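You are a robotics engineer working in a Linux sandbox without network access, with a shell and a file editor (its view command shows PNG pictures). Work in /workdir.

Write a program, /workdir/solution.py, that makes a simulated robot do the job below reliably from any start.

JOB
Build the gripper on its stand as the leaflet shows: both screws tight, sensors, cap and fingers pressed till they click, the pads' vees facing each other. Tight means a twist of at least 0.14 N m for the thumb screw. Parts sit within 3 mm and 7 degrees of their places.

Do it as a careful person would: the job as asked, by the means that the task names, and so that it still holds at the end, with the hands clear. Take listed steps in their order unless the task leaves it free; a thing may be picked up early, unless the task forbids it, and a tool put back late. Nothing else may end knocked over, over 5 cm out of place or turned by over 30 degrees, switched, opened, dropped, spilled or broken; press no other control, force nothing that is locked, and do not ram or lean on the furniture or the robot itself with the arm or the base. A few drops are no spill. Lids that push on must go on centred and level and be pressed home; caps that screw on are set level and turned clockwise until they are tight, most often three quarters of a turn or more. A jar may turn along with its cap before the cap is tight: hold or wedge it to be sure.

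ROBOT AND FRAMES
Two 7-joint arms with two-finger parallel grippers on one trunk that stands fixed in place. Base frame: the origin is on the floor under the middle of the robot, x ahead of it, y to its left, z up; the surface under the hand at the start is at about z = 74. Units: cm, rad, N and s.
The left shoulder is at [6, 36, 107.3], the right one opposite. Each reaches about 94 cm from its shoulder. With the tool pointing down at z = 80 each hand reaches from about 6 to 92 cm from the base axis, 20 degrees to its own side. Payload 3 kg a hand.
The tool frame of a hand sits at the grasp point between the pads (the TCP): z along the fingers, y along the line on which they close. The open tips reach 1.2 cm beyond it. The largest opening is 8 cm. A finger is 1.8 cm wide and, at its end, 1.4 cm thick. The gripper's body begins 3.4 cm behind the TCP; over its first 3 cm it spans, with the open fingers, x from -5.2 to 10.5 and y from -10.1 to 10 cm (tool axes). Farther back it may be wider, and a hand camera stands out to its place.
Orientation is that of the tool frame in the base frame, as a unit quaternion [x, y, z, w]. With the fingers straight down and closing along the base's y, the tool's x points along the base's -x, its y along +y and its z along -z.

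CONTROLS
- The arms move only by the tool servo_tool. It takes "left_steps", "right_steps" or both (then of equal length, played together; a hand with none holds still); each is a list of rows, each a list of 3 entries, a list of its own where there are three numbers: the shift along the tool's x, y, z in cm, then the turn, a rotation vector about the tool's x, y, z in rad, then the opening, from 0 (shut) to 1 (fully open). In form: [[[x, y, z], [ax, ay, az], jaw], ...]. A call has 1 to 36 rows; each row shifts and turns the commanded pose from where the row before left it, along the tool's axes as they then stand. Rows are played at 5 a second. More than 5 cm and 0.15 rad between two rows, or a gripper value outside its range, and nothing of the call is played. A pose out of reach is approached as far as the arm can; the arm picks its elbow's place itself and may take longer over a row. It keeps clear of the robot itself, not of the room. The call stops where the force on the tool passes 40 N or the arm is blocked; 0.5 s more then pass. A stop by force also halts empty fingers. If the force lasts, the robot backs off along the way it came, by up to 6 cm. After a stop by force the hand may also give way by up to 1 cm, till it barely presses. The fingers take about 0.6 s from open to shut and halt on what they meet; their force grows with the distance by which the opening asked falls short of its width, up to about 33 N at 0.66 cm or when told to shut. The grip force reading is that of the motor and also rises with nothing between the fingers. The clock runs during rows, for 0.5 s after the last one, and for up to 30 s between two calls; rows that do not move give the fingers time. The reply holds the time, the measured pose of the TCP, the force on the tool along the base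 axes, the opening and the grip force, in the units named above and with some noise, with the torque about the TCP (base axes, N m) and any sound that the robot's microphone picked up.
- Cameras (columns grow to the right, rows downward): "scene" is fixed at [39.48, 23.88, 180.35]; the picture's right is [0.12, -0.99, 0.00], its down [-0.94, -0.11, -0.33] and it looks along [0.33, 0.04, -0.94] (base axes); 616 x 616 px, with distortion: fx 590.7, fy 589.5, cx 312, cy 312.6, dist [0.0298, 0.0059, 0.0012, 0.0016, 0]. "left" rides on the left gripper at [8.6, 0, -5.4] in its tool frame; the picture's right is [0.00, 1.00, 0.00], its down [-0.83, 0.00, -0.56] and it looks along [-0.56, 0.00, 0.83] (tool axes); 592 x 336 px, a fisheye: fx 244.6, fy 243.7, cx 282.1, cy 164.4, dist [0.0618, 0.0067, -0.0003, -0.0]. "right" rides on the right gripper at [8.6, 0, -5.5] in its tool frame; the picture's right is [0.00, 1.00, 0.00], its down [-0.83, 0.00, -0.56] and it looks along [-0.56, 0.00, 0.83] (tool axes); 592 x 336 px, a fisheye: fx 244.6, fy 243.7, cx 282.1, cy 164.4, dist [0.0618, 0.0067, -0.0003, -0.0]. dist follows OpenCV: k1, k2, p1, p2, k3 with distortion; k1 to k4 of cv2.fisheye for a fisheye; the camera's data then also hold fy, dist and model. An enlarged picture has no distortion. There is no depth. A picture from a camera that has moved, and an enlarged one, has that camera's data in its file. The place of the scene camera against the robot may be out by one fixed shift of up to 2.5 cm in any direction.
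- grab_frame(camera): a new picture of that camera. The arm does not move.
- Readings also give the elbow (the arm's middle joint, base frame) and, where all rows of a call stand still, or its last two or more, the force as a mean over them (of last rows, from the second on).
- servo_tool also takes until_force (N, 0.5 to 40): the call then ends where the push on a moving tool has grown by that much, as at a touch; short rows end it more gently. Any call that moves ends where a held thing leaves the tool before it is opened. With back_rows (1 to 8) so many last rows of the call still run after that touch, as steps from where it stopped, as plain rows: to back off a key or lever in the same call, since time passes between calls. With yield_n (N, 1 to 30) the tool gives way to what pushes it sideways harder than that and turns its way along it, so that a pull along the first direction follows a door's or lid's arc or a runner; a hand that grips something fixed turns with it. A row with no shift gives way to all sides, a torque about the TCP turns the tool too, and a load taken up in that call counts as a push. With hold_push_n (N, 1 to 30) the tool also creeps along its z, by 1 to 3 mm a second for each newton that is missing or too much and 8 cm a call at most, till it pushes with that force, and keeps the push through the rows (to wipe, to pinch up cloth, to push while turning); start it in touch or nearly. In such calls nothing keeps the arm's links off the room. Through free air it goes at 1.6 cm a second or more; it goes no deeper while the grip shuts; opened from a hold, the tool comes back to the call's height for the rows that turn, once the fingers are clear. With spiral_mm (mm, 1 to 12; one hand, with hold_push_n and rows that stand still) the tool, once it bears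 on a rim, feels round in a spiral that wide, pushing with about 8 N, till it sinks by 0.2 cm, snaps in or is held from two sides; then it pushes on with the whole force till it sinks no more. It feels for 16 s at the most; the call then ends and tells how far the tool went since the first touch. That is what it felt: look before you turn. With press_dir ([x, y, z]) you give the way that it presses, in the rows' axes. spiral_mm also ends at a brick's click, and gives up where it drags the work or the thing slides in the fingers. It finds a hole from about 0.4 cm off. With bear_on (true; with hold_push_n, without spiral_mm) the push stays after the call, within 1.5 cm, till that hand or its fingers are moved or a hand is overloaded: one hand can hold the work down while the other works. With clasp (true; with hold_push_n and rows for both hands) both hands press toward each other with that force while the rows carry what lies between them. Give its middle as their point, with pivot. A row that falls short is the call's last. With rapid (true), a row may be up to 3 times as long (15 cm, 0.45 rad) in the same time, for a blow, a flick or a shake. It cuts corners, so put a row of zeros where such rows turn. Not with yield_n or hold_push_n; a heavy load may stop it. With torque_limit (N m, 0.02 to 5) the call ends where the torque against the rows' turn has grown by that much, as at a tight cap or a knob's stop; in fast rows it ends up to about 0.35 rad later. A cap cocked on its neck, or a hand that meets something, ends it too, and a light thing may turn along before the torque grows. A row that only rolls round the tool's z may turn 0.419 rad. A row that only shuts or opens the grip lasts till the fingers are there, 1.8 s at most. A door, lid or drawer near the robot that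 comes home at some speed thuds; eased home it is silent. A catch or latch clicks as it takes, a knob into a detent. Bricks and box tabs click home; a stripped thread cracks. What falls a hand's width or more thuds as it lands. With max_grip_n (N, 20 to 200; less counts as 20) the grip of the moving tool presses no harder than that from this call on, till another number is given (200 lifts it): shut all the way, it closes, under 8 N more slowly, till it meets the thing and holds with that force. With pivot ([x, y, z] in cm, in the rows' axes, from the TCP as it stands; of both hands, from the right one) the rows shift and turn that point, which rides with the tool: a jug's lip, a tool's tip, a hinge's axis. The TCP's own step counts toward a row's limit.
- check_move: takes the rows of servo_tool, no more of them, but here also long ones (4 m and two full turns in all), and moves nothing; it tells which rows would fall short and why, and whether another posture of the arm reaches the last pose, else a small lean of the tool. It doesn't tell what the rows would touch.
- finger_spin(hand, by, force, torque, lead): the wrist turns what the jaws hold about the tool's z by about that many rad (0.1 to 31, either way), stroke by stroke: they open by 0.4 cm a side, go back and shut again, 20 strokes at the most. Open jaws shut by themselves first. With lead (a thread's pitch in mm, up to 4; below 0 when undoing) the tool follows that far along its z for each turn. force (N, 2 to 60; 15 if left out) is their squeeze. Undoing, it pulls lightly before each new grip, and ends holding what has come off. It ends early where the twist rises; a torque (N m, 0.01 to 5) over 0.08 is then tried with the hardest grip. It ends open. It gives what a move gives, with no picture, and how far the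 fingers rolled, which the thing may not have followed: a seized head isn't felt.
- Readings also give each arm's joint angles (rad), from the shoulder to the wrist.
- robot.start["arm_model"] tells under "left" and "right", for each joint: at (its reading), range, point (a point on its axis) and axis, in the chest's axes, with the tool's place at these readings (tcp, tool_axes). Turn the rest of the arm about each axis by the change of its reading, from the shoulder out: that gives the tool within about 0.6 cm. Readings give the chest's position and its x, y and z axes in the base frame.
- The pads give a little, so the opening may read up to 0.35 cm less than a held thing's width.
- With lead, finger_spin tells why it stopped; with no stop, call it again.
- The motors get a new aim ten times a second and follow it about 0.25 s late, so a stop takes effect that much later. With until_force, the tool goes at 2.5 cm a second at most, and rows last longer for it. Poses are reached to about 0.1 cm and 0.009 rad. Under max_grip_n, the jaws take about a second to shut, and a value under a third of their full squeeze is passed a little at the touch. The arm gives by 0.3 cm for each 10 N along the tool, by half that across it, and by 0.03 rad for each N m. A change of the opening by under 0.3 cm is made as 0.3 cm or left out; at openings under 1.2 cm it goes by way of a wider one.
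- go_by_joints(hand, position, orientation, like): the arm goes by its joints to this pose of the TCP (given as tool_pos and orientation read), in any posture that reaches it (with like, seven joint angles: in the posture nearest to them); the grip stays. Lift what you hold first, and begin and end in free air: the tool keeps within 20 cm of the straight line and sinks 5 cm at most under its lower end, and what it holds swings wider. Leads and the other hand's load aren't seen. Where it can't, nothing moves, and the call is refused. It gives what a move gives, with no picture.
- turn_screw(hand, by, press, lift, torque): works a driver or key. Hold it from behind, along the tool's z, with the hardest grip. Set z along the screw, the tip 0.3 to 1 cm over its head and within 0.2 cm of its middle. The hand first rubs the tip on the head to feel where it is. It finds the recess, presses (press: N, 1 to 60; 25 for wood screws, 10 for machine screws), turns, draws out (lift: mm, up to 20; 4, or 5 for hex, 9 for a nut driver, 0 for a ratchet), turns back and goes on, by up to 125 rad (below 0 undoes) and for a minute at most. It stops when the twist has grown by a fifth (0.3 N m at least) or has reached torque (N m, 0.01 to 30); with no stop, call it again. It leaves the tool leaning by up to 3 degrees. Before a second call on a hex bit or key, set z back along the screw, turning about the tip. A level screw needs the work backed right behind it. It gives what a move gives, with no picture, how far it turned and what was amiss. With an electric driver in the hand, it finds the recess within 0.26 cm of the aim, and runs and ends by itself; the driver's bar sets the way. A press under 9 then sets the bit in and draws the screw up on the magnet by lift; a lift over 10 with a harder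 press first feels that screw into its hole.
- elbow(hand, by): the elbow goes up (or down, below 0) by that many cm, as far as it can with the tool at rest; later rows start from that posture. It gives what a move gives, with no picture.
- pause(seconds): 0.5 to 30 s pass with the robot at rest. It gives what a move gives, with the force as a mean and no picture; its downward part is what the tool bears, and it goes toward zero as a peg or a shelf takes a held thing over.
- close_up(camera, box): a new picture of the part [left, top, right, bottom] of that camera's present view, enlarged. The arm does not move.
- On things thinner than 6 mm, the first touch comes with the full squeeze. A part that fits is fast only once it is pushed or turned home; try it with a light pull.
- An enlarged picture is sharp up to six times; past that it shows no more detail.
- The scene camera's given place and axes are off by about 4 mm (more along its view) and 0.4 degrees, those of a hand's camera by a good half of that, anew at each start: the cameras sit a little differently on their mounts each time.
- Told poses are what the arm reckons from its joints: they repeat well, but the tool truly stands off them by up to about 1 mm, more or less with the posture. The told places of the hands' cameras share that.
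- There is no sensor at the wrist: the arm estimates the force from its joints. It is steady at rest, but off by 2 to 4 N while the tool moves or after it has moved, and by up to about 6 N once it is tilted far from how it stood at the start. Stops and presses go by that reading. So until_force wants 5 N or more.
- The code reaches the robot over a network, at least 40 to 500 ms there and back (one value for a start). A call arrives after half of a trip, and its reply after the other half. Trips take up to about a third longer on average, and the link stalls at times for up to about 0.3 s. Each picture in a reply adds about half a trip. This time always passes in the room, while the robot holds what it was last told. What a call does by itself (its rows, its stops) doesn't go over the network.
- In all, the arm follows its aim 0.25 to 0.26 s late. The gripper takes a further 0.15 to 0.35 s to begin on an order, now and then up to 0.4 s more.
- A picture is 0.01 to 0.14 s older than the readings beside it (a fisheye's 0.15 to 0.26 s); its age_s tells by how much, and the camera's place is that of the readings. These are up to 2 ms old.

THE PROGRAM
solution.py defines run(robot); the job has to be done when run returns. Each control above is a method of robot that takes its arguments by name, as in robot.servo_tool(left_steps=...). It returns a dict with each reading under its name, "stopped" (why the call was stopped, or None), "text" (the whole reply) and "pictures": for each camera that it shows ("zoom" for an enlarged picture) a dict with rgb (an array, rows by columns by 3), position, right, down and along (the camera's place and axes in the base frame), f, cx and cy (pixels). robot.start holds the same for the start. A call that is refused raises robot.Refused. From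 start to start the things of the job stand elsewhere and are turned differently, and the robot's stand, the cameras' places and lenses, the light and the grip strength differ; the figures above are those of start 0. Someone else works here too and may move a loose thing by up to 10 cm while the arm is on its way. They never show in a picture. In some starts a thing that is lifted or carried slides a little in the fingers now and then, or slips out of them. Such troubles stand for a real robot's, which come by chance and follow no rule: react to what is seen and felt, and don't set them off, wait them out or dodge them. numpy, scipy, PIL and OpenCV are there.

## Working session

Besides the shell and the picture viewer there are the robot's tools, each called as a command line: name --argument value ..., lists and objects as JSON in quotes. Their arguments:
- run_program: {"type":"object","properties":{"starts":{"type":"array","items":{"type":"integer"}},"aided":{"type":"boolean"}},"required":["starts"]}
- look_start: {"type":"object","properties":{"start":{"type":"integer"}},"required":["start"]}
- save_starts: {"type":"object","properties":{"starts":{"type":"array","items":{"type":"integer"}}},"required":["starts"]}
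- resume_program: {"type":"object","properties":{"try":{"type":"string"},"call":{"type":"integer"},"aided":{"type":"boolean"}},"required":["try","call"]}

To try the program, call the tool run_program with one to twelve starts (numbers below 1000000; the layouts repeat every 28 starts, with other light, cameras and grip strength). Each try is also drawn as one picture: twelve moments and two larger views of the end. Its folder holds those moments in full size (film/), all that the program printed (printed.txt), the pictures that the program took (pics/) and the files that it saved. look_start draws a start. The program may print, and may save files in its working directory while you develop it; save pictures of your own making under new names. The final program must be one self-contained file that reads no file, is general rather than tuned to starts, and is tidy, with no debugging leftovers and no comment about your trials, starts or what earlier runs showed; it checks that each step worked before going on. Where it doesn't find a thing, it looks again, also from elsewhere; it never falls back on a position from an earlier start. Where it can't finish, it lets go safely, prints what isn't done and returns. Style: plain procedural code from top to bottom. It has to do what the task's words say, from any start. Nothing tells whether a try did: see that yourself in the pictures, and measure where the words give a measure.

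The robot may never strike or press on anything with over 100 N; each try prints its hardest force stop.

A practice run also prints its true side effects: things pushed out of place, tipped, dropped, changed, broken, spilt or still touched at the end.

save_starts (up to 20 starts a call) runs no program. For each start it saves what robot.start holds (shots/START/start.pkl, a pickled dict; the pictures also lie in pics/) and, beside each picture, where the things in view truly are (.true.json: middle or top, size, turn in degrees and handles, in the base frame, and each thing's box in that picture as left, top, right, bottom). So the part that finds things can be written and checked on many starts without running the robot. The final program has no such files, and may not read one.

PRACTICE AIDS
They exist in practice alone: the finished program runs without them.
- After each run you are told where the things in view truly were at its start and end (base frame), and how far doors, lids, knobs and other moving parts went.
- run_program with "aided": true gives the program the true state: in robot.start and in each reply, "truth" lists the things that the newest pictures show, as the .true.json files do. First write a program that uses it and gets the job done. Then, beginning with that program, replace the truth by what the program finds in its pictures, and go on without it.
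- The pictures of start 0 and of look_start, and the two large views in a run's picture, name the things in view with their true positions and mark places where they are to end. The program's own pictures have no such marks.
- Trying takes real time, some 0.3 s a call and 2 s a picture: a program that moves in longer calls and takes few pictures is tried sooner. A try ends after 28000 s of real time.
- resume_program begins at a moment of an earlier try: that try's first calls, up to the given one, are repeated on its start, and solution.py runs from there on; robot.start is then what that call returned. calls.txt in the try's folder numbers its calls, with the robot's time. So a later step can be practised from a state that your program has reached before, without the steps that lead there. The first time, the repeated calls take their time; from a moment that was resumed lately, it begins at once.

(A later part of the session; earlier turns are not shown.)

run_program --starts '[26,22,24,21,19,0,1,3,4,5]' --aided true

```text
start 26: the program ran to its end; ended at 1289 s after 438 calls; force stops 2, the hardest at 40 N; side effects: none; picture: runs/031_start26/film.png
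truly, at the start (base frame, cm): gripper housing middle [72.9, 35.8, 76.4], turned 11.0 degrees; steel piston middle [64.9, 45.9, 75.8], turned -122.0 degrees; brass bush middle [77.8, 26.0, 74.5], turned 114.0 degrees; red wedge middle [85.8, 28.1, 74.6], turned -78.0 degrees; base jaw middle [88.7, 18.0, 75.6], turned 12.0 degrees; orange vee pad middle [62.4, -20.4, 74.9], turned 118.0 degrees; base jaw middle [64.1, -6.1, 75.6], turned -122.0 degrees; orange vee pad middle [81.9, -17.0, 74.9], turned 74.0 degrees; cover plate middle [85.7, 45.5, 74.2], turned -90.0 degrees; blue finger middle [68.8, 21.5, 74.9], turned -87.0 degrees; blue finger middle [63.4, 4.7, 74.9], turned 48.0 degrees; thumb screw middle [70.3, 10.4, 74.8], turned -118.0 degrees; yellow sensor middle [61.2, 18.9, 74.6], turned 38.0 degrees; thumb screw middle [86.3, -2.9, 74.8], turned 53.0 degrees; yellow sensor middle [71.4, -25.5, 75.0], turned -76.0 degrees; grease cap middle [71.7, -21.0, 77.0], turned -90.0 degrees
truly, at the end (base frame, cm): gripper housing middle [77.0, 15.0, 79.4], turned -90.0 degrees; steel piston middle [77.0, 15.0, 79.8], turned 56.0 degrees; brass bush middle [77.0, 15.0, 79.9], turned 20.0 degrees; red wedge middle [77.0, 15.0, 81.0], turned 90.0 degrees; orange vee pad middle [77.1, 12.4, 87.9], turned -90.0 degrees; base jaw middle [77.1, 12.1, 82.0], turned -90.0 degrees; orange vee pad middle [77.1, 17.5, 87.9], turned 90.0 degrees; cover plate middle [77.1, 15.0, 82.0], turned 90.0 degrees; blue finger middle [77.1, 17.7, 85.4], turned 89.0 degrees; blue finger middle [77.1, 12.2, 85.4], turned -180.0 degrees; thumb screw middle [79.1, 10.8, 83.0], turned 99.0 degrees; yellow sensor middle [75.0, 10.8, 82.2], turned -104.0 degrees; thumb screw middle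 [75.0, 19.2, 83.0], turned 100.0 degrees; yellow sensor middle [79.1, 19.2, 82.2], turned 80.0 degrees; grease cap middle [77.0, 15.0, 82.7], turned -152.0 degrees
The gripper is built.

start 22: the program ran to its end; ended at 1107 s after 393 calls; force stops 0; side effects: none; picture: runs/031_start22/film.png
truly, at the start (base frame, cm): gripper housing middle [75.0, 10.5, 76.4], turned 102.0 degrees; steel piston middle [60.8, 13.8, 75.8], turned 19.0 degrees; brass bush middle [58.1, -16.2, 74.5], turned -149.0 degrees; red wedge middle [64.7, 20.8, 74.6], turned 149.0 degrees; base jaw middle [81.5, -30.5, 75.6], turned 6.0 degrees; orange vee pad middle [74.5, -28.1, 74.9], turned -103.0 degrees; base jaw middle [57.8, -0.4, 75.6], turned -23.0 degrees; orange vee pad middle [59.4, -36.3, 74.9], turned -165.0 degrees; cover plate middle [60.1, 31.4, 74.2], turned -62.0 degrees; blue finger middle [80.0, -10.2, 74.9], turned -113.0 degrees; blue finger middle [81.1, -20.8, 74.9], turned 124.0 degrees; thumb screw middle [73.0, -42.8, 74.8], turned -56.0 degrees; yellow sensor middle [63.5, -0.5, 74.6], turned -139.0 degrees; thumb screw middle [53.0, 1.4, 74.8], turned -141.0 degrees; yellow sensor middle [70.9, -36.1, 74.6], turned 40.0 degrees; grease cap middle [66.7, -41.0, 77.0], turned -90.0 degrees
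truly, at the end (base frame, cm): gripper housing middle [72.0, -5.0, 79.4], turned 90.0 degrees; steel piston middle [72.1, -5.0, 79.8], turned -172.0 degrees; brass bush middle [72.0, -5.0, 79.9], turned 13.0 degrees; red wedge middle [72.1, -5.1, 81.0], turned 90.0 degrees; base jaw middle [72.1, -8.0, 82.0], turned -90.0 degrees; orange vee pad middle [72.1, -7.7, 87.9], turned -90.0 degrees; base jaw middle [72.1, -2.3, 82.0], turned 90.0 degrees; orange vee pad middle [72.1, -2.6, 87.9], turned 90.0 degrees; cover plate middle [72.1, -5.1, 82.0], turned -90.0 degrees; blue finger middle [72.1, -2.3, 85.4], turned 0.0 degrees; blue finger middle [72.1, -7.9, 85.4], turned -90.0 degrees; thumb screw middle [70.0, -0.8, 83.0], turned 19.0 degrees; yellow sensor middle [74.1, -0.8, 82.2], turned 103.0 degrees; thumb screw middle [74.1, -9.2, 83.0], turned 79.0 degrees; yellow sensor middle [70.0, -9.2, 82.2], turned -135.0 degrees; grease cap middle [72.0, -5.0, 82.7], turned 67.0 degrees
Setback: the finger slipped out of the fingers
The gripper is built.

start 24: the program ran to its end; ended at 1165 s after 374 calls; force stops 0; side effects: none; picture: runs/031_start24/film.png
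truly, at the start (base frame, cm): gripper housing middle [66.6, 45.7, 76.4], turned -170.0 degrees; steel piston middle [62.2, 53.5, 75.8], turned -57.0 degrees; brass bush middle [62.4, 34.7, 74.5], turned 115.0 degrees; red wedge middle [82.2, 27.1, 74.6], turned 85.0 degrees; base jaw middle [75.0, -11.0, 75.6], turned 91.0 degrees; orange vee pad middle [60.7, 2.3, 74.9], turned 61.0 degrees; base jaw middle [68.6, -21.9, 75.6], turned 20.0 degrees; orange vee pad middle [63.4, 22.3, 74.9], turned 76.0 degrees; cover plate middle [69.6, 56.6, 75.4], turned -85.0 degrees; blue finger middle [57.8, 16.5, 74.9], turned -5.0 degrees; blue finger middle [80.1, 34.9, 74.9], turned -176.0 degrees; thumb screw middle [61.8, 29.2, 74.7], turned -141.0 degrees; yellow sensor middle [56.1, 24.5, 74.6], turned 69.0 degrees; thumb screw middle [82.9, 30.4, 74.8], turned 83.0 degrees; yellow sensor middle [56.9, -6.9, 74.6], turned -50.0 degrees; grease cap middle [66.7, -11.0, 77.0], turned -90.0 degrees
truly, at the end (base frame, cm): gripper housing middle [72.0, 25.0, 79.4], turned 90.0 degrees; steel piston middle [72.0, 24.9, 79.8], turned -83.0 degrees; brass bush middle [72.0, 24.9, 79.9], turned -77.0 degrees; red wedge middle [72.0, 24.9, 81.0], turned -90.0 degrees; base jaw middle [72.0, 22.0, 82.0], turned -91.0 degrees; orange vee pad middle [72.0, 22.3, 87.9], turned -91.0 degrees; base jaw middle [72.0, 27.8, 82.0], turned 90.0 degrees; orange vee pad middle [72.0, 27.5, 87.9], turned 90.0 degrees; cover plate middle [71.9, 25.0, 82.0], turned 89.0 degrees; blue finger middle [72.0, 22.1, 85.4], turned -91.0 degrees; blue finger middle [72.0, 27.7, 85.4], turned 90.0 degrees; thumb screw middle [69.9, 29.2, 83.0], turned 13.0 degrees; yellow sensor middle [69.9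, 20.8, 82.2], turned 178.0 degrees; thumb screw middle [74.0, 20.8, 83.0], turned 168.0 degrees; yellow sensor middle [74.0, 29.2, 82.2], turned 90.0 degrees; grease cap middle [72.0, 25.0, 82.7], turned 132.0 degrees
The gripper is built.

start 21: the program ran to its end; ended at 1081 s after 386 calls; force stops 2, the hardest at 40 N; side effects: none; picture: runs/031_start21/film.png
truly, at the start (base frame, cm): gripper housing middle [73.3, 24.5, 76.4], turned 83.0 degrees; steel piston middle [56.8, 23.9, 75.8], turned -62.0 degrees; brass bush middle [57.9, 37.2, 74.5], turned -52.0 degrees; red wedge middle [61.6, 28.4, 74.6], turned 86.0 degrees; base jaw middle [61.0, 17.1, 75.6], turned 172.0 degrees; orange vee pad middle [63.2, -3.4, 74.9], turned -156.0 degrees; base jaw middle [74.4, -30.6, 75.6], turned 10.0 degrees; orange vee pad middle [73.6, -20.3, 74.9], turned 120.0 degrees; cover plate middle [83.6, 39.8, 74.2], turned -60.0 degrees; blue finger middle [73.9, 14.7, 74.9], turned -76.0 degrees; blue finger middle [64.3, 10.6, 74.9], turned 72.0 degrees; thumb screw middle [78.8, -25.8, 74.7], turned -19.0 degrees; yellow sensor middle [81.4, -4.5, 74.6], turned -37.0 degrees; thumb screw middle [68.5, -37.3, 74.7], turned -128.0 degrees; yellow sensor middle [87.8, -21.2, 74.6], turned -75.0 degrees; grease cap middle [66.7, -31.0, 77.0], turned -90.0 degrees
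truly, at the end (base frame, cm): gripper housing middle [72.0, 5.0, 79.4], turned -90.0 degrees; steel piston middle [72.0, 5.0, 79.8], turned 119.0 degrees; brass bush middle [72.0, 5.0, 79.9], turned 130.0 degrees; red wedge middle [72.1, 5.0, 81.0], turned -90.0 degrees; base jaw middle [72.0, 2.2, 82.0], turned -90.0 degrees; orange vee pad middle [72.1, 7.6, 87.9], turned 90.0 degrees; base jaw middle [72.1, 7.9, 82.0], turned 90.0 degrees; orange vee pad middle [72.0, 2.4, 87.9], turned -90.0 degrees; cover plate middle [72.0, 5.0, 82.0], turned -90.0 degrees; blue finger middle [72.0, 2.3, 85.4], turned -90.0 degrees; blue finger middle [72.1, 7.8, 85.4], turned 90.0 degrees; thumb screw middle [70.0, 9.2, 83.0], turned 74.0 degrees; yellow sensor middle [74.1, 9.2, 82.2], turned 145.0 degrees; thumb screw middle [74.1, 0.8, 83.0], turned 71.0 degrees; yellow sensor middle [70.0, 0.8, 82.2], turned -75.0 degrees; grease cap middle [72.0, 5.0, 82.7], turned -83.0 degrees
Setback: the bush sits too badly in the fingers
Setback: the fingers did not get hold of the cover
The gripper is built.

start 19: the program ran to its end; ended at 1076 s after 345 calls; force stops 0; side effects: none; picture: runs/031_start19/film.png
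truly, at the start (base frame, cm): gripper housing middle [73.4, 35.7, 76.4], turned -95.0 degrees; steel piston middle [81.2, 46.3, 75.8], turned -128.0 degrees; brass bush middle [66.1, 44.2, 74.5], turned 92.0 degrees; red wedge middle [73.0, 45.7, 74.6], turned 180.0 degrees; base jaw middle [56.2, -15.4, 75.6], turned 14.0 degrees; orange vee pad middle [83.5, 6.1, 74.9], turned -71.0 degrees; base jaw middle [80.9, 21.8, 75.6], turned -92.0 degrees; orange vee pad middle [77.2, -2.8, 74.9], turned -7.0 degrees; cover plate middle [80.5, 57.1, 74.2], turned -88.0 degrees; blue finger middle [74.3, -16.5, 74.9], turned -168.0 degrees; blue finger middle [80.8, 14.9, 74.9], turned -166.0 degrees; thumb screw middle [56.4, 7.5, 74.8], turned -69.0 degrees; yellow sensor middle [74.0, 6.9, 74.6], turned -21.0 degrees; thumb screw middle [54.4, -2.6, 74.7], turned 150.0 degrees; yellow sensor middle [60.7, -0.8, 74.6], turned -38.0 degrees; grease cap middle [66.7, -16.0, 77.0], turned -90.0 degrees
truly, at the end (base frame, cm): gripper housing middle [72.0, 20.0, 79.4], turned 90.0 degrees; steel piston middle [71.9, 20.0, 79.8], turned 38.0 degrees; brass bush middle [71.9, 20.0, 79.9], turned -104.0 degrees; red wedge middle [72.0, 20.0, 81.0], turned 90.0 degrees; base jaw middle [72.0, 17.0, 82.0], turned -90.0 degrees; orange vee pad middle [72.0, 22.5, 87.9], turned 90.0 degrees; base jaw middle [72.0, 22.8, 82.0], turned 90.0 degrees; orange vee pad middle [71.9, 17.3, 87.9], turned -90.0 degrees; cover plate middle [72.0, 20.0, 82.0], turned 90.0 degrees; blue finger middle [72.0, 17.1, 85.4], turned 180.0 degrees; blue finger middle [72.0, 22.7, 85.4], turned 91.0 degrees; thumb screw middle [69.9, 24.2, 83.0], turned 61.0 degrees; yellow sensor middle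 [74.0, 24.2, 82.2], turned 64.0 degrees; thumb screw middle [74.0, 15.8, 83.0], turned 68.0 degrees; yellow sensor middle [69.9, 15.8, 82.2], turned -177.0 degrees; grease cap middle [72.0, 20.0, 82.7], turned -102.0 degrees
Setback: the screw slipped out of the fingers
The gripper is built.

start 0: the program ran to its end; ended at 1082 s after 359 calls; force stops 0; side effects: none; picture: runs/031_start0/film.png
truly, at the start (base frame, cm): gripper housing middle [81.6, 56.0, 76.4], turned -125.0 degrees; steel piston middle [78.2, 12.5, 75.8], turned 32.0 degrees; brass bush middle [71.6, 36.9, 74.5], turned -73.0 degrees; red wedge middle [81.0, 19.4, 74.6], turned 98.0 degrees; base jaw middle [74.3, 6.9, 75.6], turned -61.0 degrees; orange vee pad middle [59.2, -7.1, 74.9], turned 48.0 degrees; base jaw middle [81.9, -2.9, 75.6], turned 73.0 degrees; orange vee pad middle [55.9, -13.7, 74.9], turned -59.0 degrees; cover plate middle [65.5, 51.6, 74.2], turned -71.0 degrees; blue finger middle [60.1, 13.1, 74.9], turned -140.0 degrees; blue finger middle [73.3, -14.1, 74.9], turned -70.0 degrees; thumb screw middle [80.4, 38.2, 74.7], turned 122.0 degrees; yellow sensor middle [57.5, 27.2, 74.6], turned 30.0 degrees; thumb screw middle [64.5, 18.2, 74.8], turned -64.0 degrees; yellow sensor middle [80.4, 6.8, 74.6], turned 68.0 degrees; grease cap middle [66.7, -11.0, 77.0], turned -90.0 degrees
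truly, at the end (base frame, cm): gripper housing middle [72.0, 25.0, 79.4], turned 90.0 degrees; steel piston middle [71.9, 25.0, 79.8], turned 146.0 degrees; brass bush middle [71.9, 25.0, 79.9], turned -164.0 degrees; red wedge middle [72.0, 25.0, 81.0], turned 90.0 degrees; base jaw middle [72.1, 22.1, 82.0], turned -90.0 degrees; orange vee pad middle [72.0, 27.6, 87.9], turned 90.0 degrees; base jaw middle [72.0, 27.9, 82.0], turned 90.0 degrees; orange vee pad middle [72.1, 22.4, 87.9], turned -91.0 degrees; cover plate middle [72.0, 25.0, 82.0], turned 90.0 degrees; blue finger middle [72.0, 27.8, 85.4], turned 90.0 degrees; blue finger middle [72.1, 22.2, 85.4], turned 180.0 degrees; thumb screw middle [70.0, 29.2, 83.0], turned 13.0 degrees; yellow sensor middle [69.9, 20.8, 82.2], turned -87.0 degrees; thumb screw middle [74.0, 20.8, 83.0], turned 77.0 degrees; yellow sensor middle [74.1, 29.2, 82.2], turned 114.0 degrees; grease cap middle [72.0, 25.0, 82.7], turned 77.0 degrees
The gripper is built.

start 1: the program ran to its end; ended at 1274 s after 416 calls; force stops 0; side effects: none; picture: runs/031_start1/film.png
truly, at the start (base frame, cm): gripper housing middle [79.7, 35.1, 76.4], turned 114.0 degrees; steel piston middle [70.7, 43.9, 75.8], turned 44.0 degrees; brass bush middle [60.9, 21.5, 74.5], turned -83.0 degrees; red wedge middle [88.2, 23.5, 74.6], turned -122.0 degrees; base jaw middle [64.1, 6.8, 75.6], turned -56.0 degrees; orange vee pad middle [62.2, -2.9, 74.9], turned -139.0 degrees; base jaw middle [63.3, 14.6, 75.6], turned 165.0 degrees; orange vee pad middle [65.1, -7.8, 74.9], turned 123.0 degrees; cover plate middle [82.0, 49.9, 74.2], turned -76.0 degrees; blue finger middle [69.8, 18.2, 74.9], turned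 102.0 degrees; blue finger middle [80.2, -5.2, 74.9], turned -37.0 degrees; thumb screw middle [69.1, 25.3, 74.7], turned 43.0 degrees; yellow sensor middle [78.9, -16.4, 74.6], turned -89.0 degrees; thumb screw middle [80.4, 28.4, 74.7], turned 134.0 degrees; yellow sensor middle [62.0, -24.2, 74.6], turned -92.0 degrees; grease cap middle [71.7, -21.0, 77.0], turned -90.0 degrees
truly, at the end (base frame, cm): gripper housing middle [77.0, 15.0, 79.4], turned 89.0 degrees; steel piston middle [77.0, 15.0, 79.8], turned -146.0 degrees; brass bush middle [77.0, 15.0, 79.9], turned 78.0 degrees; red wedge middle [77.0, 15.0, 81.0], turned -90.0 degrees; base jaw middle [77.1, 17.9, 82.0], turned 89.0 degrees; orange vee pad middle [77.0, 12.4, 87.9], turned -90.0 degrees; base jaw middle [77.0, 12.1, 82.0], turned -90.0 degrees; orange vee pad middle [77.1, 17.7, 87.9], turned 89.0 degrees; cover plate middle [77.0, 15.1, 82.0], turned 89.0 degrees; blue finger middle [77.1, 17.9, 85.4], turned 89.0 degrees; blue finger middle [77.0, 12.2, 85.4], turned 180.0 degrees; thumb screw middle [79.0, 10.8, 83.0], turned 128.0 degrees; yellow sensor middle [79.1, 19.2, 82.2], turned 53.0 degrees; thumb screw middle [75.0, 19.3, 83.0], turned -13.0 degrees; yellow sensor middle [74.9, 10.9, 82.2], turned 140.0 degrees; grease cap middle [77.0, 15.0, 82.7], turned -125.0 degrees
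Setback: the jaw slipped out of the fingers
Setback: the sensor slipped out of the fingers
Setback: the pad slipped out of the fingers
The gripper is built.

start 3: the program ran to its end; ended at 1320 s after 468 calls; force stops 1, the hardest at 40 N; side effects: none; picture: runs/031_start3/film.png
truly, at the start (base frame, cm): gripper housing middle [58.5, 19.0, 76.4], turned 82.0 degrees; steel piston middle [67.7, 23.9, 75.8], turned -62.0 degrees; brass bush middle [74.2, 24.9, 74.5], turned -154.0 degrees; red wedge middle [67.1, 28.4, 74.6], turned 5.0 degrees; base jaw middle [74.1, -26.9, 75.6], turned 104.0 degrees; orange vee pad middle [63.5, 1.5, 74.9], turned -154.0 degrees; base jaw middle [74.1, -5.2, 75.6], turned 58.0 degrees; orange vee pad middle [57.1, -29.1, 74.9], turned -22.0 degrees; cover plate middle [71.4, 45.5, 75.4], turned -72.0 degrees; blue finger middle [81.1, 18.0, 74.9], turned 99.0 degrees; blue finger middle [86.7, -22.7, 74.9], turned -54.0 degrees; thumb screw middle [81.0, -7.4, 74.8], turned -150.0 degrees; yellow sensor middle [68.2, -34.4, 74.6], turned 5.0 degrees; thumb screw middle [61.8, -24.0, 74.8], turned -57.0 degrees; yellow sensor middle [60.2, 8.4, 74.6], turned 124.0 degrees; grease cap middle [66.7, -26.0, 77.0], turned -90.0 degrees
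truly, at the end (base frame, cm): gripper housing middle [72.0, 10.0, 79.4], turned -90.0 degrees; steel piston middle [72.0, 10.1, 79.8], turned 52.0 degrees; brass bush middle [72.0, 10.1, 79.9], turned -8.0 degrees; red wedge middle [72.1, 10.1, 81.0], turned -90.0 degrees; base jaw middle [72.0, 7.0, 82.0], turned -90.0 degrees; orange vee pad middle [72.1, 12.6, 87.9], turned 90.0 degrees; base jaw middle [72.1, 12.9, 82.0], turned 90.0 degrees; orange vee pad middle [72.0, 7.3, 87.9], turned -89.0 degrees; cover plate middle [72.1, 10.0, 82.0], turned 90.0 degrees; blue finger middle [72.0, 7.1, 85.4], turned -90.0 degrees; blue finger middle [72.1, 12.9, 85.4], turned 90.0 degrees; thumb screw middle [74.1, 5.8, 83.0], turned 46.0 degrees; yellow sensor middle [70.0, 5.8, 82.2], turned 166.0 degrees; thumb screw middle [70.0, 14.2, 83.0], turned 63.0 degrees; yellow sensor middle [74.1, 14.2, 82.2], turned 19.0 degrees; grease cap middle [72.0, 10.0, 82.7], turned -101.0 degrees
Setback: the screw slipped out of the fingers
Setback: the screw slipped out of the fingers
Setback: the finger slipped out of the fingers
Setback: the finger slipped out of the fingers
The gripper is built.

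start 4: the program ran to its end; ended at 1007 s after 341 calls; force stops 0; side effects: none; picture: runs/031_start4/film.png
truly, at the start (base frame, cm): gripper housing middle [60.5, 40.1, 76.4], turned -33.0 degrees; steel piston middle [55.2, 18.2, 75.8], turned -91.0 degrees; brass bush middle [65.5, 58.3, 74.5], turned 174.0 degrees; red wedge middle [62.8, 13.0, 74.6], turned -6.0 degrees; base jaw middle [57.3, -13.7, 75.6], turned -98.0 degrees; orange vee pad middle [79.5, 4.4, 74.9], turned -73.0 degrees; base jaw middle [80.3, 11.1, 75.6], turned 145.0 degrees; orange vee pad middle [72.3, 5.4, 74.9], turned -22.0 degrees; cover plate middle [78.0, 53.7, 74.2], turned -83.0 degrees; blue finger middle [58.4, -6.6, 74.9], turned 55.0 degrees; blue finger middle [75.9, -4.0, 74.9], turned 107.0 degrees; thumb screw middle [62.0, -20.6, 74.7], turned -161.0 degrees; yellow sensor middle [65.1, 31.3, 74.6], turned -158.0 degrees; thumb screw middle [67.6, -25.4, 74.8], turned -116.0 degrees; yellow sensor middle [81.2, -17.6, 74.6], turned 45.0 degrees; grease cap middle [66.7, -16.0, 77.0], turned -90.0 degrees
truly, at the end (base frame, cm): gripper housing middle [72.0, 20.0, 79.4], turned -90.0 degrees; steel piston middle [72.0, 20.0, 79.8], turned 80.0 degrees; brass bush middle [72.0, 20.0, 79.9], turned -8.0 degrees; red wedge middle [72.0, 20.0, 81.0], turned -90.0 degrees; base jaw middle [72.0, 17.1, 82.0], turned -90.0 degrees; orange vee pad middle [72.0, 22.5, 87.9], turned 90.0 degrees; orange vee pad middle [72.0, 17.3, 87.9], turned -90.0 degrees; cover plate middle [72.0, 20.0, 82.0], turned 90.0 degrees; blue finger middle [72.0, 22.8, 85.4], turned 180.0 degrees; blue finger middle [72.0, 17.1, 85.4], turned -90.0 degrees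; thumb screw middle [69.9, 24.2, 83.0], turned 100.0 degrees; yellow sensor middle [74.0, 24.2, 82.2], turned 52.0 degrees; thumb screw middle [74.0, 15.8, 83.0], turned 60.0 degrees; yellow sensor middle [69.9, 15.8, 82.2], turned -179.0 degrees; grease cap middle [72.0, 20.0, 82.7], turned 27.0 degrees
The gripper is built.

start 5: the program ran to its end; ended at 1271 s after 426 calls; force stops 0; side effects: none; picture: runs/031_start5/film.png
truly, at the start (base frame, cm): gripper housing middle [71.2, 34.8, 76.4], turned 0.0 degrees; steel piston middle [77.4, 9.2, 75.8], turned 147.0 degrees; brass bush middle [56.8, 18.6, 74.5], turned 93.0 degrees; red wedge middle [57.6, 36.5, 74.6], turned -93.0 degrees; base jaw middle [73.2, 1.6, 75.6], turned 46.0 degrees; orange vee pad middle [60.5, -18.6, 74.9], turned 79.0 degrees; base jaw middle [84.1, -6.3, 75.6], turned 156.0 degrees; orange vee pad middle [82.9, 5.9, 74.9], turned -54.0 degrees; cover plate middle [79.4, 47.4, 74.2], turned -53.0 degrees; blue finger middle [82.0, 26.5, 74.9], turned -110.0 degrees; blue finger middle [61.9, 19.3, 74.9], turned -98.0 degrees; thumb screw middle [82.7, 12.7, 74.8], turned -84.0 degrees; yellow sensor middle [58.5, 6.2, 74.6], turned 100.0 degrees; thumb screw middle [54.4, -13.0, 74.7], turned -150.0 degrees; yellow sensor middle [72.9, -30.3, 74.6], turned -84.0 degrees; grease cap middle [66.7, -21.0, 77.0], turned -90.0 degrees
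truly, at the end (base frame, cm): gripper housing middle [72.0, 15.0, 79.4], turned 90.0 degrees; steel piston middle [72.0, 14.9, 79.8], turned -13.0 degrees; brass bush middle [72.0, 14.9, 79.9], turned -88.0 degrees; red wedge middle [72.0, 14.8, 81.0], turned 93.0 degrees; base jaw middle [72.1, 11.9, 82.0], turned -90.0 degrees; orange vee pad middle [72.1, 12.2, 87.9], turned -91.0 degrees; base jaw middle [72.1, 17.8, 82.0], turned 90.0 degrees; orange vee pad middle [72.1, 17.5, 87.9], turned 90.0 degrees; cover plate middle [72.0, 14.9, 82.0], turned -90.0 degrees; blue finger middle [72.1, 17.7, 85.4], turned 90.0 degrees; blue finger middle [72.1, 12.0, 85.4], turned 180.0 degrees; thumb screw middle [70.0, 19.2, 83.0], turned 17.0 degrees; yellow sensor middle [70.0, 10.8, 82.2], turned -91.0 degrees; thumb screw middle [74.1, 10.8, 83.0], turned 128.0 degrees; yellow sensor middle [74.1, 19.2, 82.2], turned 135.0 degrees; grease cap middle [72.0, 15.0, 82.7], turned 29.0 degrees
Setback: the jaw sits too badly in the fingers
The gripper is built.
```

```bash
cd /workdir; for f in runs/031_start*/log.txt; do grep -H "40 N\|passed\|\*\* servo_tool \[\]" $f | grep -v "left the tool" | cut -c6-200; done; echo; grep -B8 -A3 "sits too badly\|get hold" runs/031_start{21,5}/log.txt | cut -d/ -f2- | sed 's/031_start//; s/.log.txt//' | cut -c1-190; for f in runs/031_start*/log.txt; do awk -v f=$(basename $(dirname $f)) '/>> /{k=($3=="finger")} k&&/>> /{printf "\n%s %s %s ", substr(f,10),$4,$NF} k&&/ down /{printf "%s|", /FORCE/?"F":"ok"} k&&/ pushing /{printf "P"} k&&/ spiral /{sub(/^.*went/,""); sub(/.row.*SANK./,"S"); printf "%s|",$0} k&&/ centre /{sub(/^[0-9:]* /,""); sub(/TRUE.*/,""); printf "%s",$0} k&&/centred/{sub(/^[0-9:]* /,"");printf "%s ",$0}' $f; done |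 cut -c1-200
```

```text
031_start21/log.txt:88:14 down [.1 .01 .81] [ 0. -1.1 -.2] ['row 7 (left hand): the force on the tool passed its limit at 40 N (the readings are from after the stop)']
031_start21/log.txt:138:25 ** servo_tool [] row 1 (left hand): the force on the tool passed its limit at 40 N (the readings are from after the stop); the commanded pose is now the mea
031_start26/log.txt:141:17 ** servo_tool [] row 1 (left hand): the force on the tool passed its limit at 40 N (the readings are from after the stop); the commanded pose is now the mea
031_start26/log.txt:309:45 ** servo_tool [] row 1 (right hand): the force on the tool passed its limit at 40 N (the readings are from after the stop); the commanded pose is now the me

21-64:8 in hand [-.02 -.02 -.07] ray 0 .89 (.59 .61) TRUE ([-.07 -0. -.01] 0)
21-64:8 refit housing [-.01 .06 .02] .02 .82 298
21-64:8 refit piston [-.03 0. 0. ] .00 .85 40
21-65:9 entry [-.03 .04 2.82]
21-66:9 down [ .12 -.01 1.84] [ .3 -.3 1.5] ['row 6 (left hand): FORCE']
21-69:9 in hand [-.15 -.01 -.08] ray 0 -27.54 (-.03 .54) TRUE ([-.19 .02 -.01] 29)
21-69:9 refit housing [-.02 0. -.01] -.01 .80 292
21-69:9 refit piston [ .07 .01 -0. ] -.00 .86 40
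21:69:10 !! SETBACK the bush sits too badly in the fingers [71.86 5. 84.48]
21-78:12 missing []
21-78:12 >> bush left (bush 0 .70 y 0 0)
21-80:12 look bush (.86 .86) [ .07 .04 -0. ] TRUE ([ .04 -.02 0. ] 0)
--
21-132:23 refit jaw [ .04 -.03 .01] -.20 .68 172
21-132:23 refit jaw [.04 .15 0. ] -.78 .54 202
21-132:23 confirm jaw .66 0 [.04 0. 0. ] TRUE ([-.04 -.06 -.07] 0)
21-132:24 >> cover left (cover 0 .30 y 0 0)
21-135:24 look cover (.98 .98) [ .14 -.01 -.03] TRUE ([-.02 .07 .02] 0)
21-137:25 at part [ 0. .04 -.06] False
21-138:25 ** servo_tool [] row 1 (left hand): the force on the tool passed its limit at 40 N (the readings are from after the stop); the commanded pose is now the mea
21-138:25 width 6.56 5.60
21:138:25 !! SETBACK the fingers did not get hold of the cover [83.62 39.71 75.28]
21-144:27 missing []
21-144:27 >> cover left (cover -2 .30 y 0 0)
21-146:27 look cover (.99 .99) [ .09 -.06 -.02] TRUE ([-.01 .05 -.01] 0)
--
5-149:22 width 1.39 1.45
5-152:22 in hand [-.01 -0. -.04] ray 0 .27 (.49 .49) TRUE ([ .08 0. -.12] 0)
5-152:22 refit housing [ .22 -.05 .01] .12 .85 182
5-153:23 entry [ .01 -0. 1.81]
5-154:23 down [-.07 .09 .99] [ 1.5 -.5 -.3] ['row 5 (right hand): FORCE']
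5-155:23 spiral [-.34 -.31 .96] [ .8 2.6 -.6] ['the right went: [-.37, -.43, -.07]', 'row 4 (right hand): SANK']
5-158:23 in hand [-.21 .02 .49] ray 0 -12.88 (-.11 .15) TRUE ([ .67 -.05 .21] 44)
5-158:23 refit housing [ .01 -.07 .01] .31 .85 178
5:158:24 !! SETBACK the jaw sits too badly in the fingers [72. 17.87 86.19]
5-169:26 missing []
5-169:26 >> jaw right (jaw 0 2.80 x 0 -20)
5-172:26 look jaw (.29 .81) [ .05 -.72 -.05] TRUE ([ .05 -.18 -0. ] 0)

0 right 73) ok|centre [0. .14 0. ] centred [-1.5 -.8 0. ] 1.66 centre [0. .08 0. ] 
0 left 73) ok|centre [0. .02 0. ] 
1 right 73) ok|centre [0. .02 0. ] 
1 left 73) ok|centre [-0. -.07 -0. ] 
19 right 79) F|Pcentre [-0. .06 0. ] 
19 left 73) ok|centre [ 0. -.05 -0. ] 
21 right 73) ok|centre [0. .05 0. ] 
21 left 73) ok|centre [0. .03 0. ] 
22 right 73) ok|centre [ 0. -.03 -0. ] 
22 left 73) F|centre [-0. -.1 -0. ] centred [-.7 -.9 1.4] 1.66 centre [-0. -.07 -0. ] 
24 left 73) ok|centre [0. .03 0. ] 
24 left 73) ok|centre [-0. -.13 -0. ] centred [-1.2 -1. 1.2] 1.68 centre [-0. -.05 -0. ] 
26 right 79) ok|centre [ 0. .03 -0. ] 
26 left 73) ok|centre [-0. -.08 0. ] 
3 right 73) 
3 right 79) F|P: [-.29, -.04, -1.17]', S]|centre [-0. .2 -0. ] centred [-1. 0. 1.4] 1.66 centre [-0. -.02 0. ] 
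3 left 79) 
3 left 80) 
3 left 73) ok|centre [ 0. .07 -0. ] 
4 left 79) ok|centre [-0. -.11 0. ] centred [ .8 0. -.5] 1.68 centre [-0. -.04 0. ] 
4 right 73) ok|centre [-0. -.07 0. ] 
5 right 73) ok|centre [-0. -.07 -0. ] 
5 left 73) ok|centre [-0. -.02 -0. ] 
```

```bash
cd /workdir; ls; cat build.sh; wc -l src/*; cat ed.py
```

```text
build.sh
bundle.py
conv.py
det.py
det.sh
ed.py
ex.py
ex_common.py
ex_lib.py
fingfit.py
hand.sh
hand_eval.py
last.sh
measure.py
mont.py
off.py
pert.sh
pert_eval.py
pics
pk.py
pl.py
pl.sh
rel.sh
rel_eval.py
res.py
runs
seat_eval.py
seat_rep.py
shots
solution.py
src
st.py
start0
t.py
v.py
var1.py
#!/bin/bash
cd /workdir
if [ -n "$1" ]; then cat $(ls src/[1-8]*.py) $@ > solution.py; else cat src/*.py > solution.py; fi
python3 -c "import ast;ast.parse(open('solution.py').read())"
  343 src/10_geom.py
   85 src/20_parts.py
  240 src/30_motion.py
   72 src/40_camera.py
  279 src/50_find.py
  255 src/60_plan.py
  366 src/70_work.py
  267 src/80_main.py
 1907 total
def sub(f,a,b):
    f='/workdir/src/'+f if '/' not in f and f[0].isdigit() else f
    s=open(f).read(); assert a in s,(f,a); open(f,'w').write(s.replace(a,b,1))
def redef(f,name,new):
    """replace a top-level function"""
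    import re
    f='/workdir/src/'+f.split('/')[-1]
    s=open(f).read(); m=re.search(r'^def %s\(.*?(?=^\S|\Z)'%name,s[:],re.S|re.M); assert m,name
    a=m.start(); m2=re.search(r'\n\n\n(?=\S)',s[a:]); b=a+m2.start()+1 if m2 else len(s)
    open(f,'w').write(s[:a]+new.strip('\n')+'\n'+s[b:] if new.strip() else s[:a]+s[b+2:])
```

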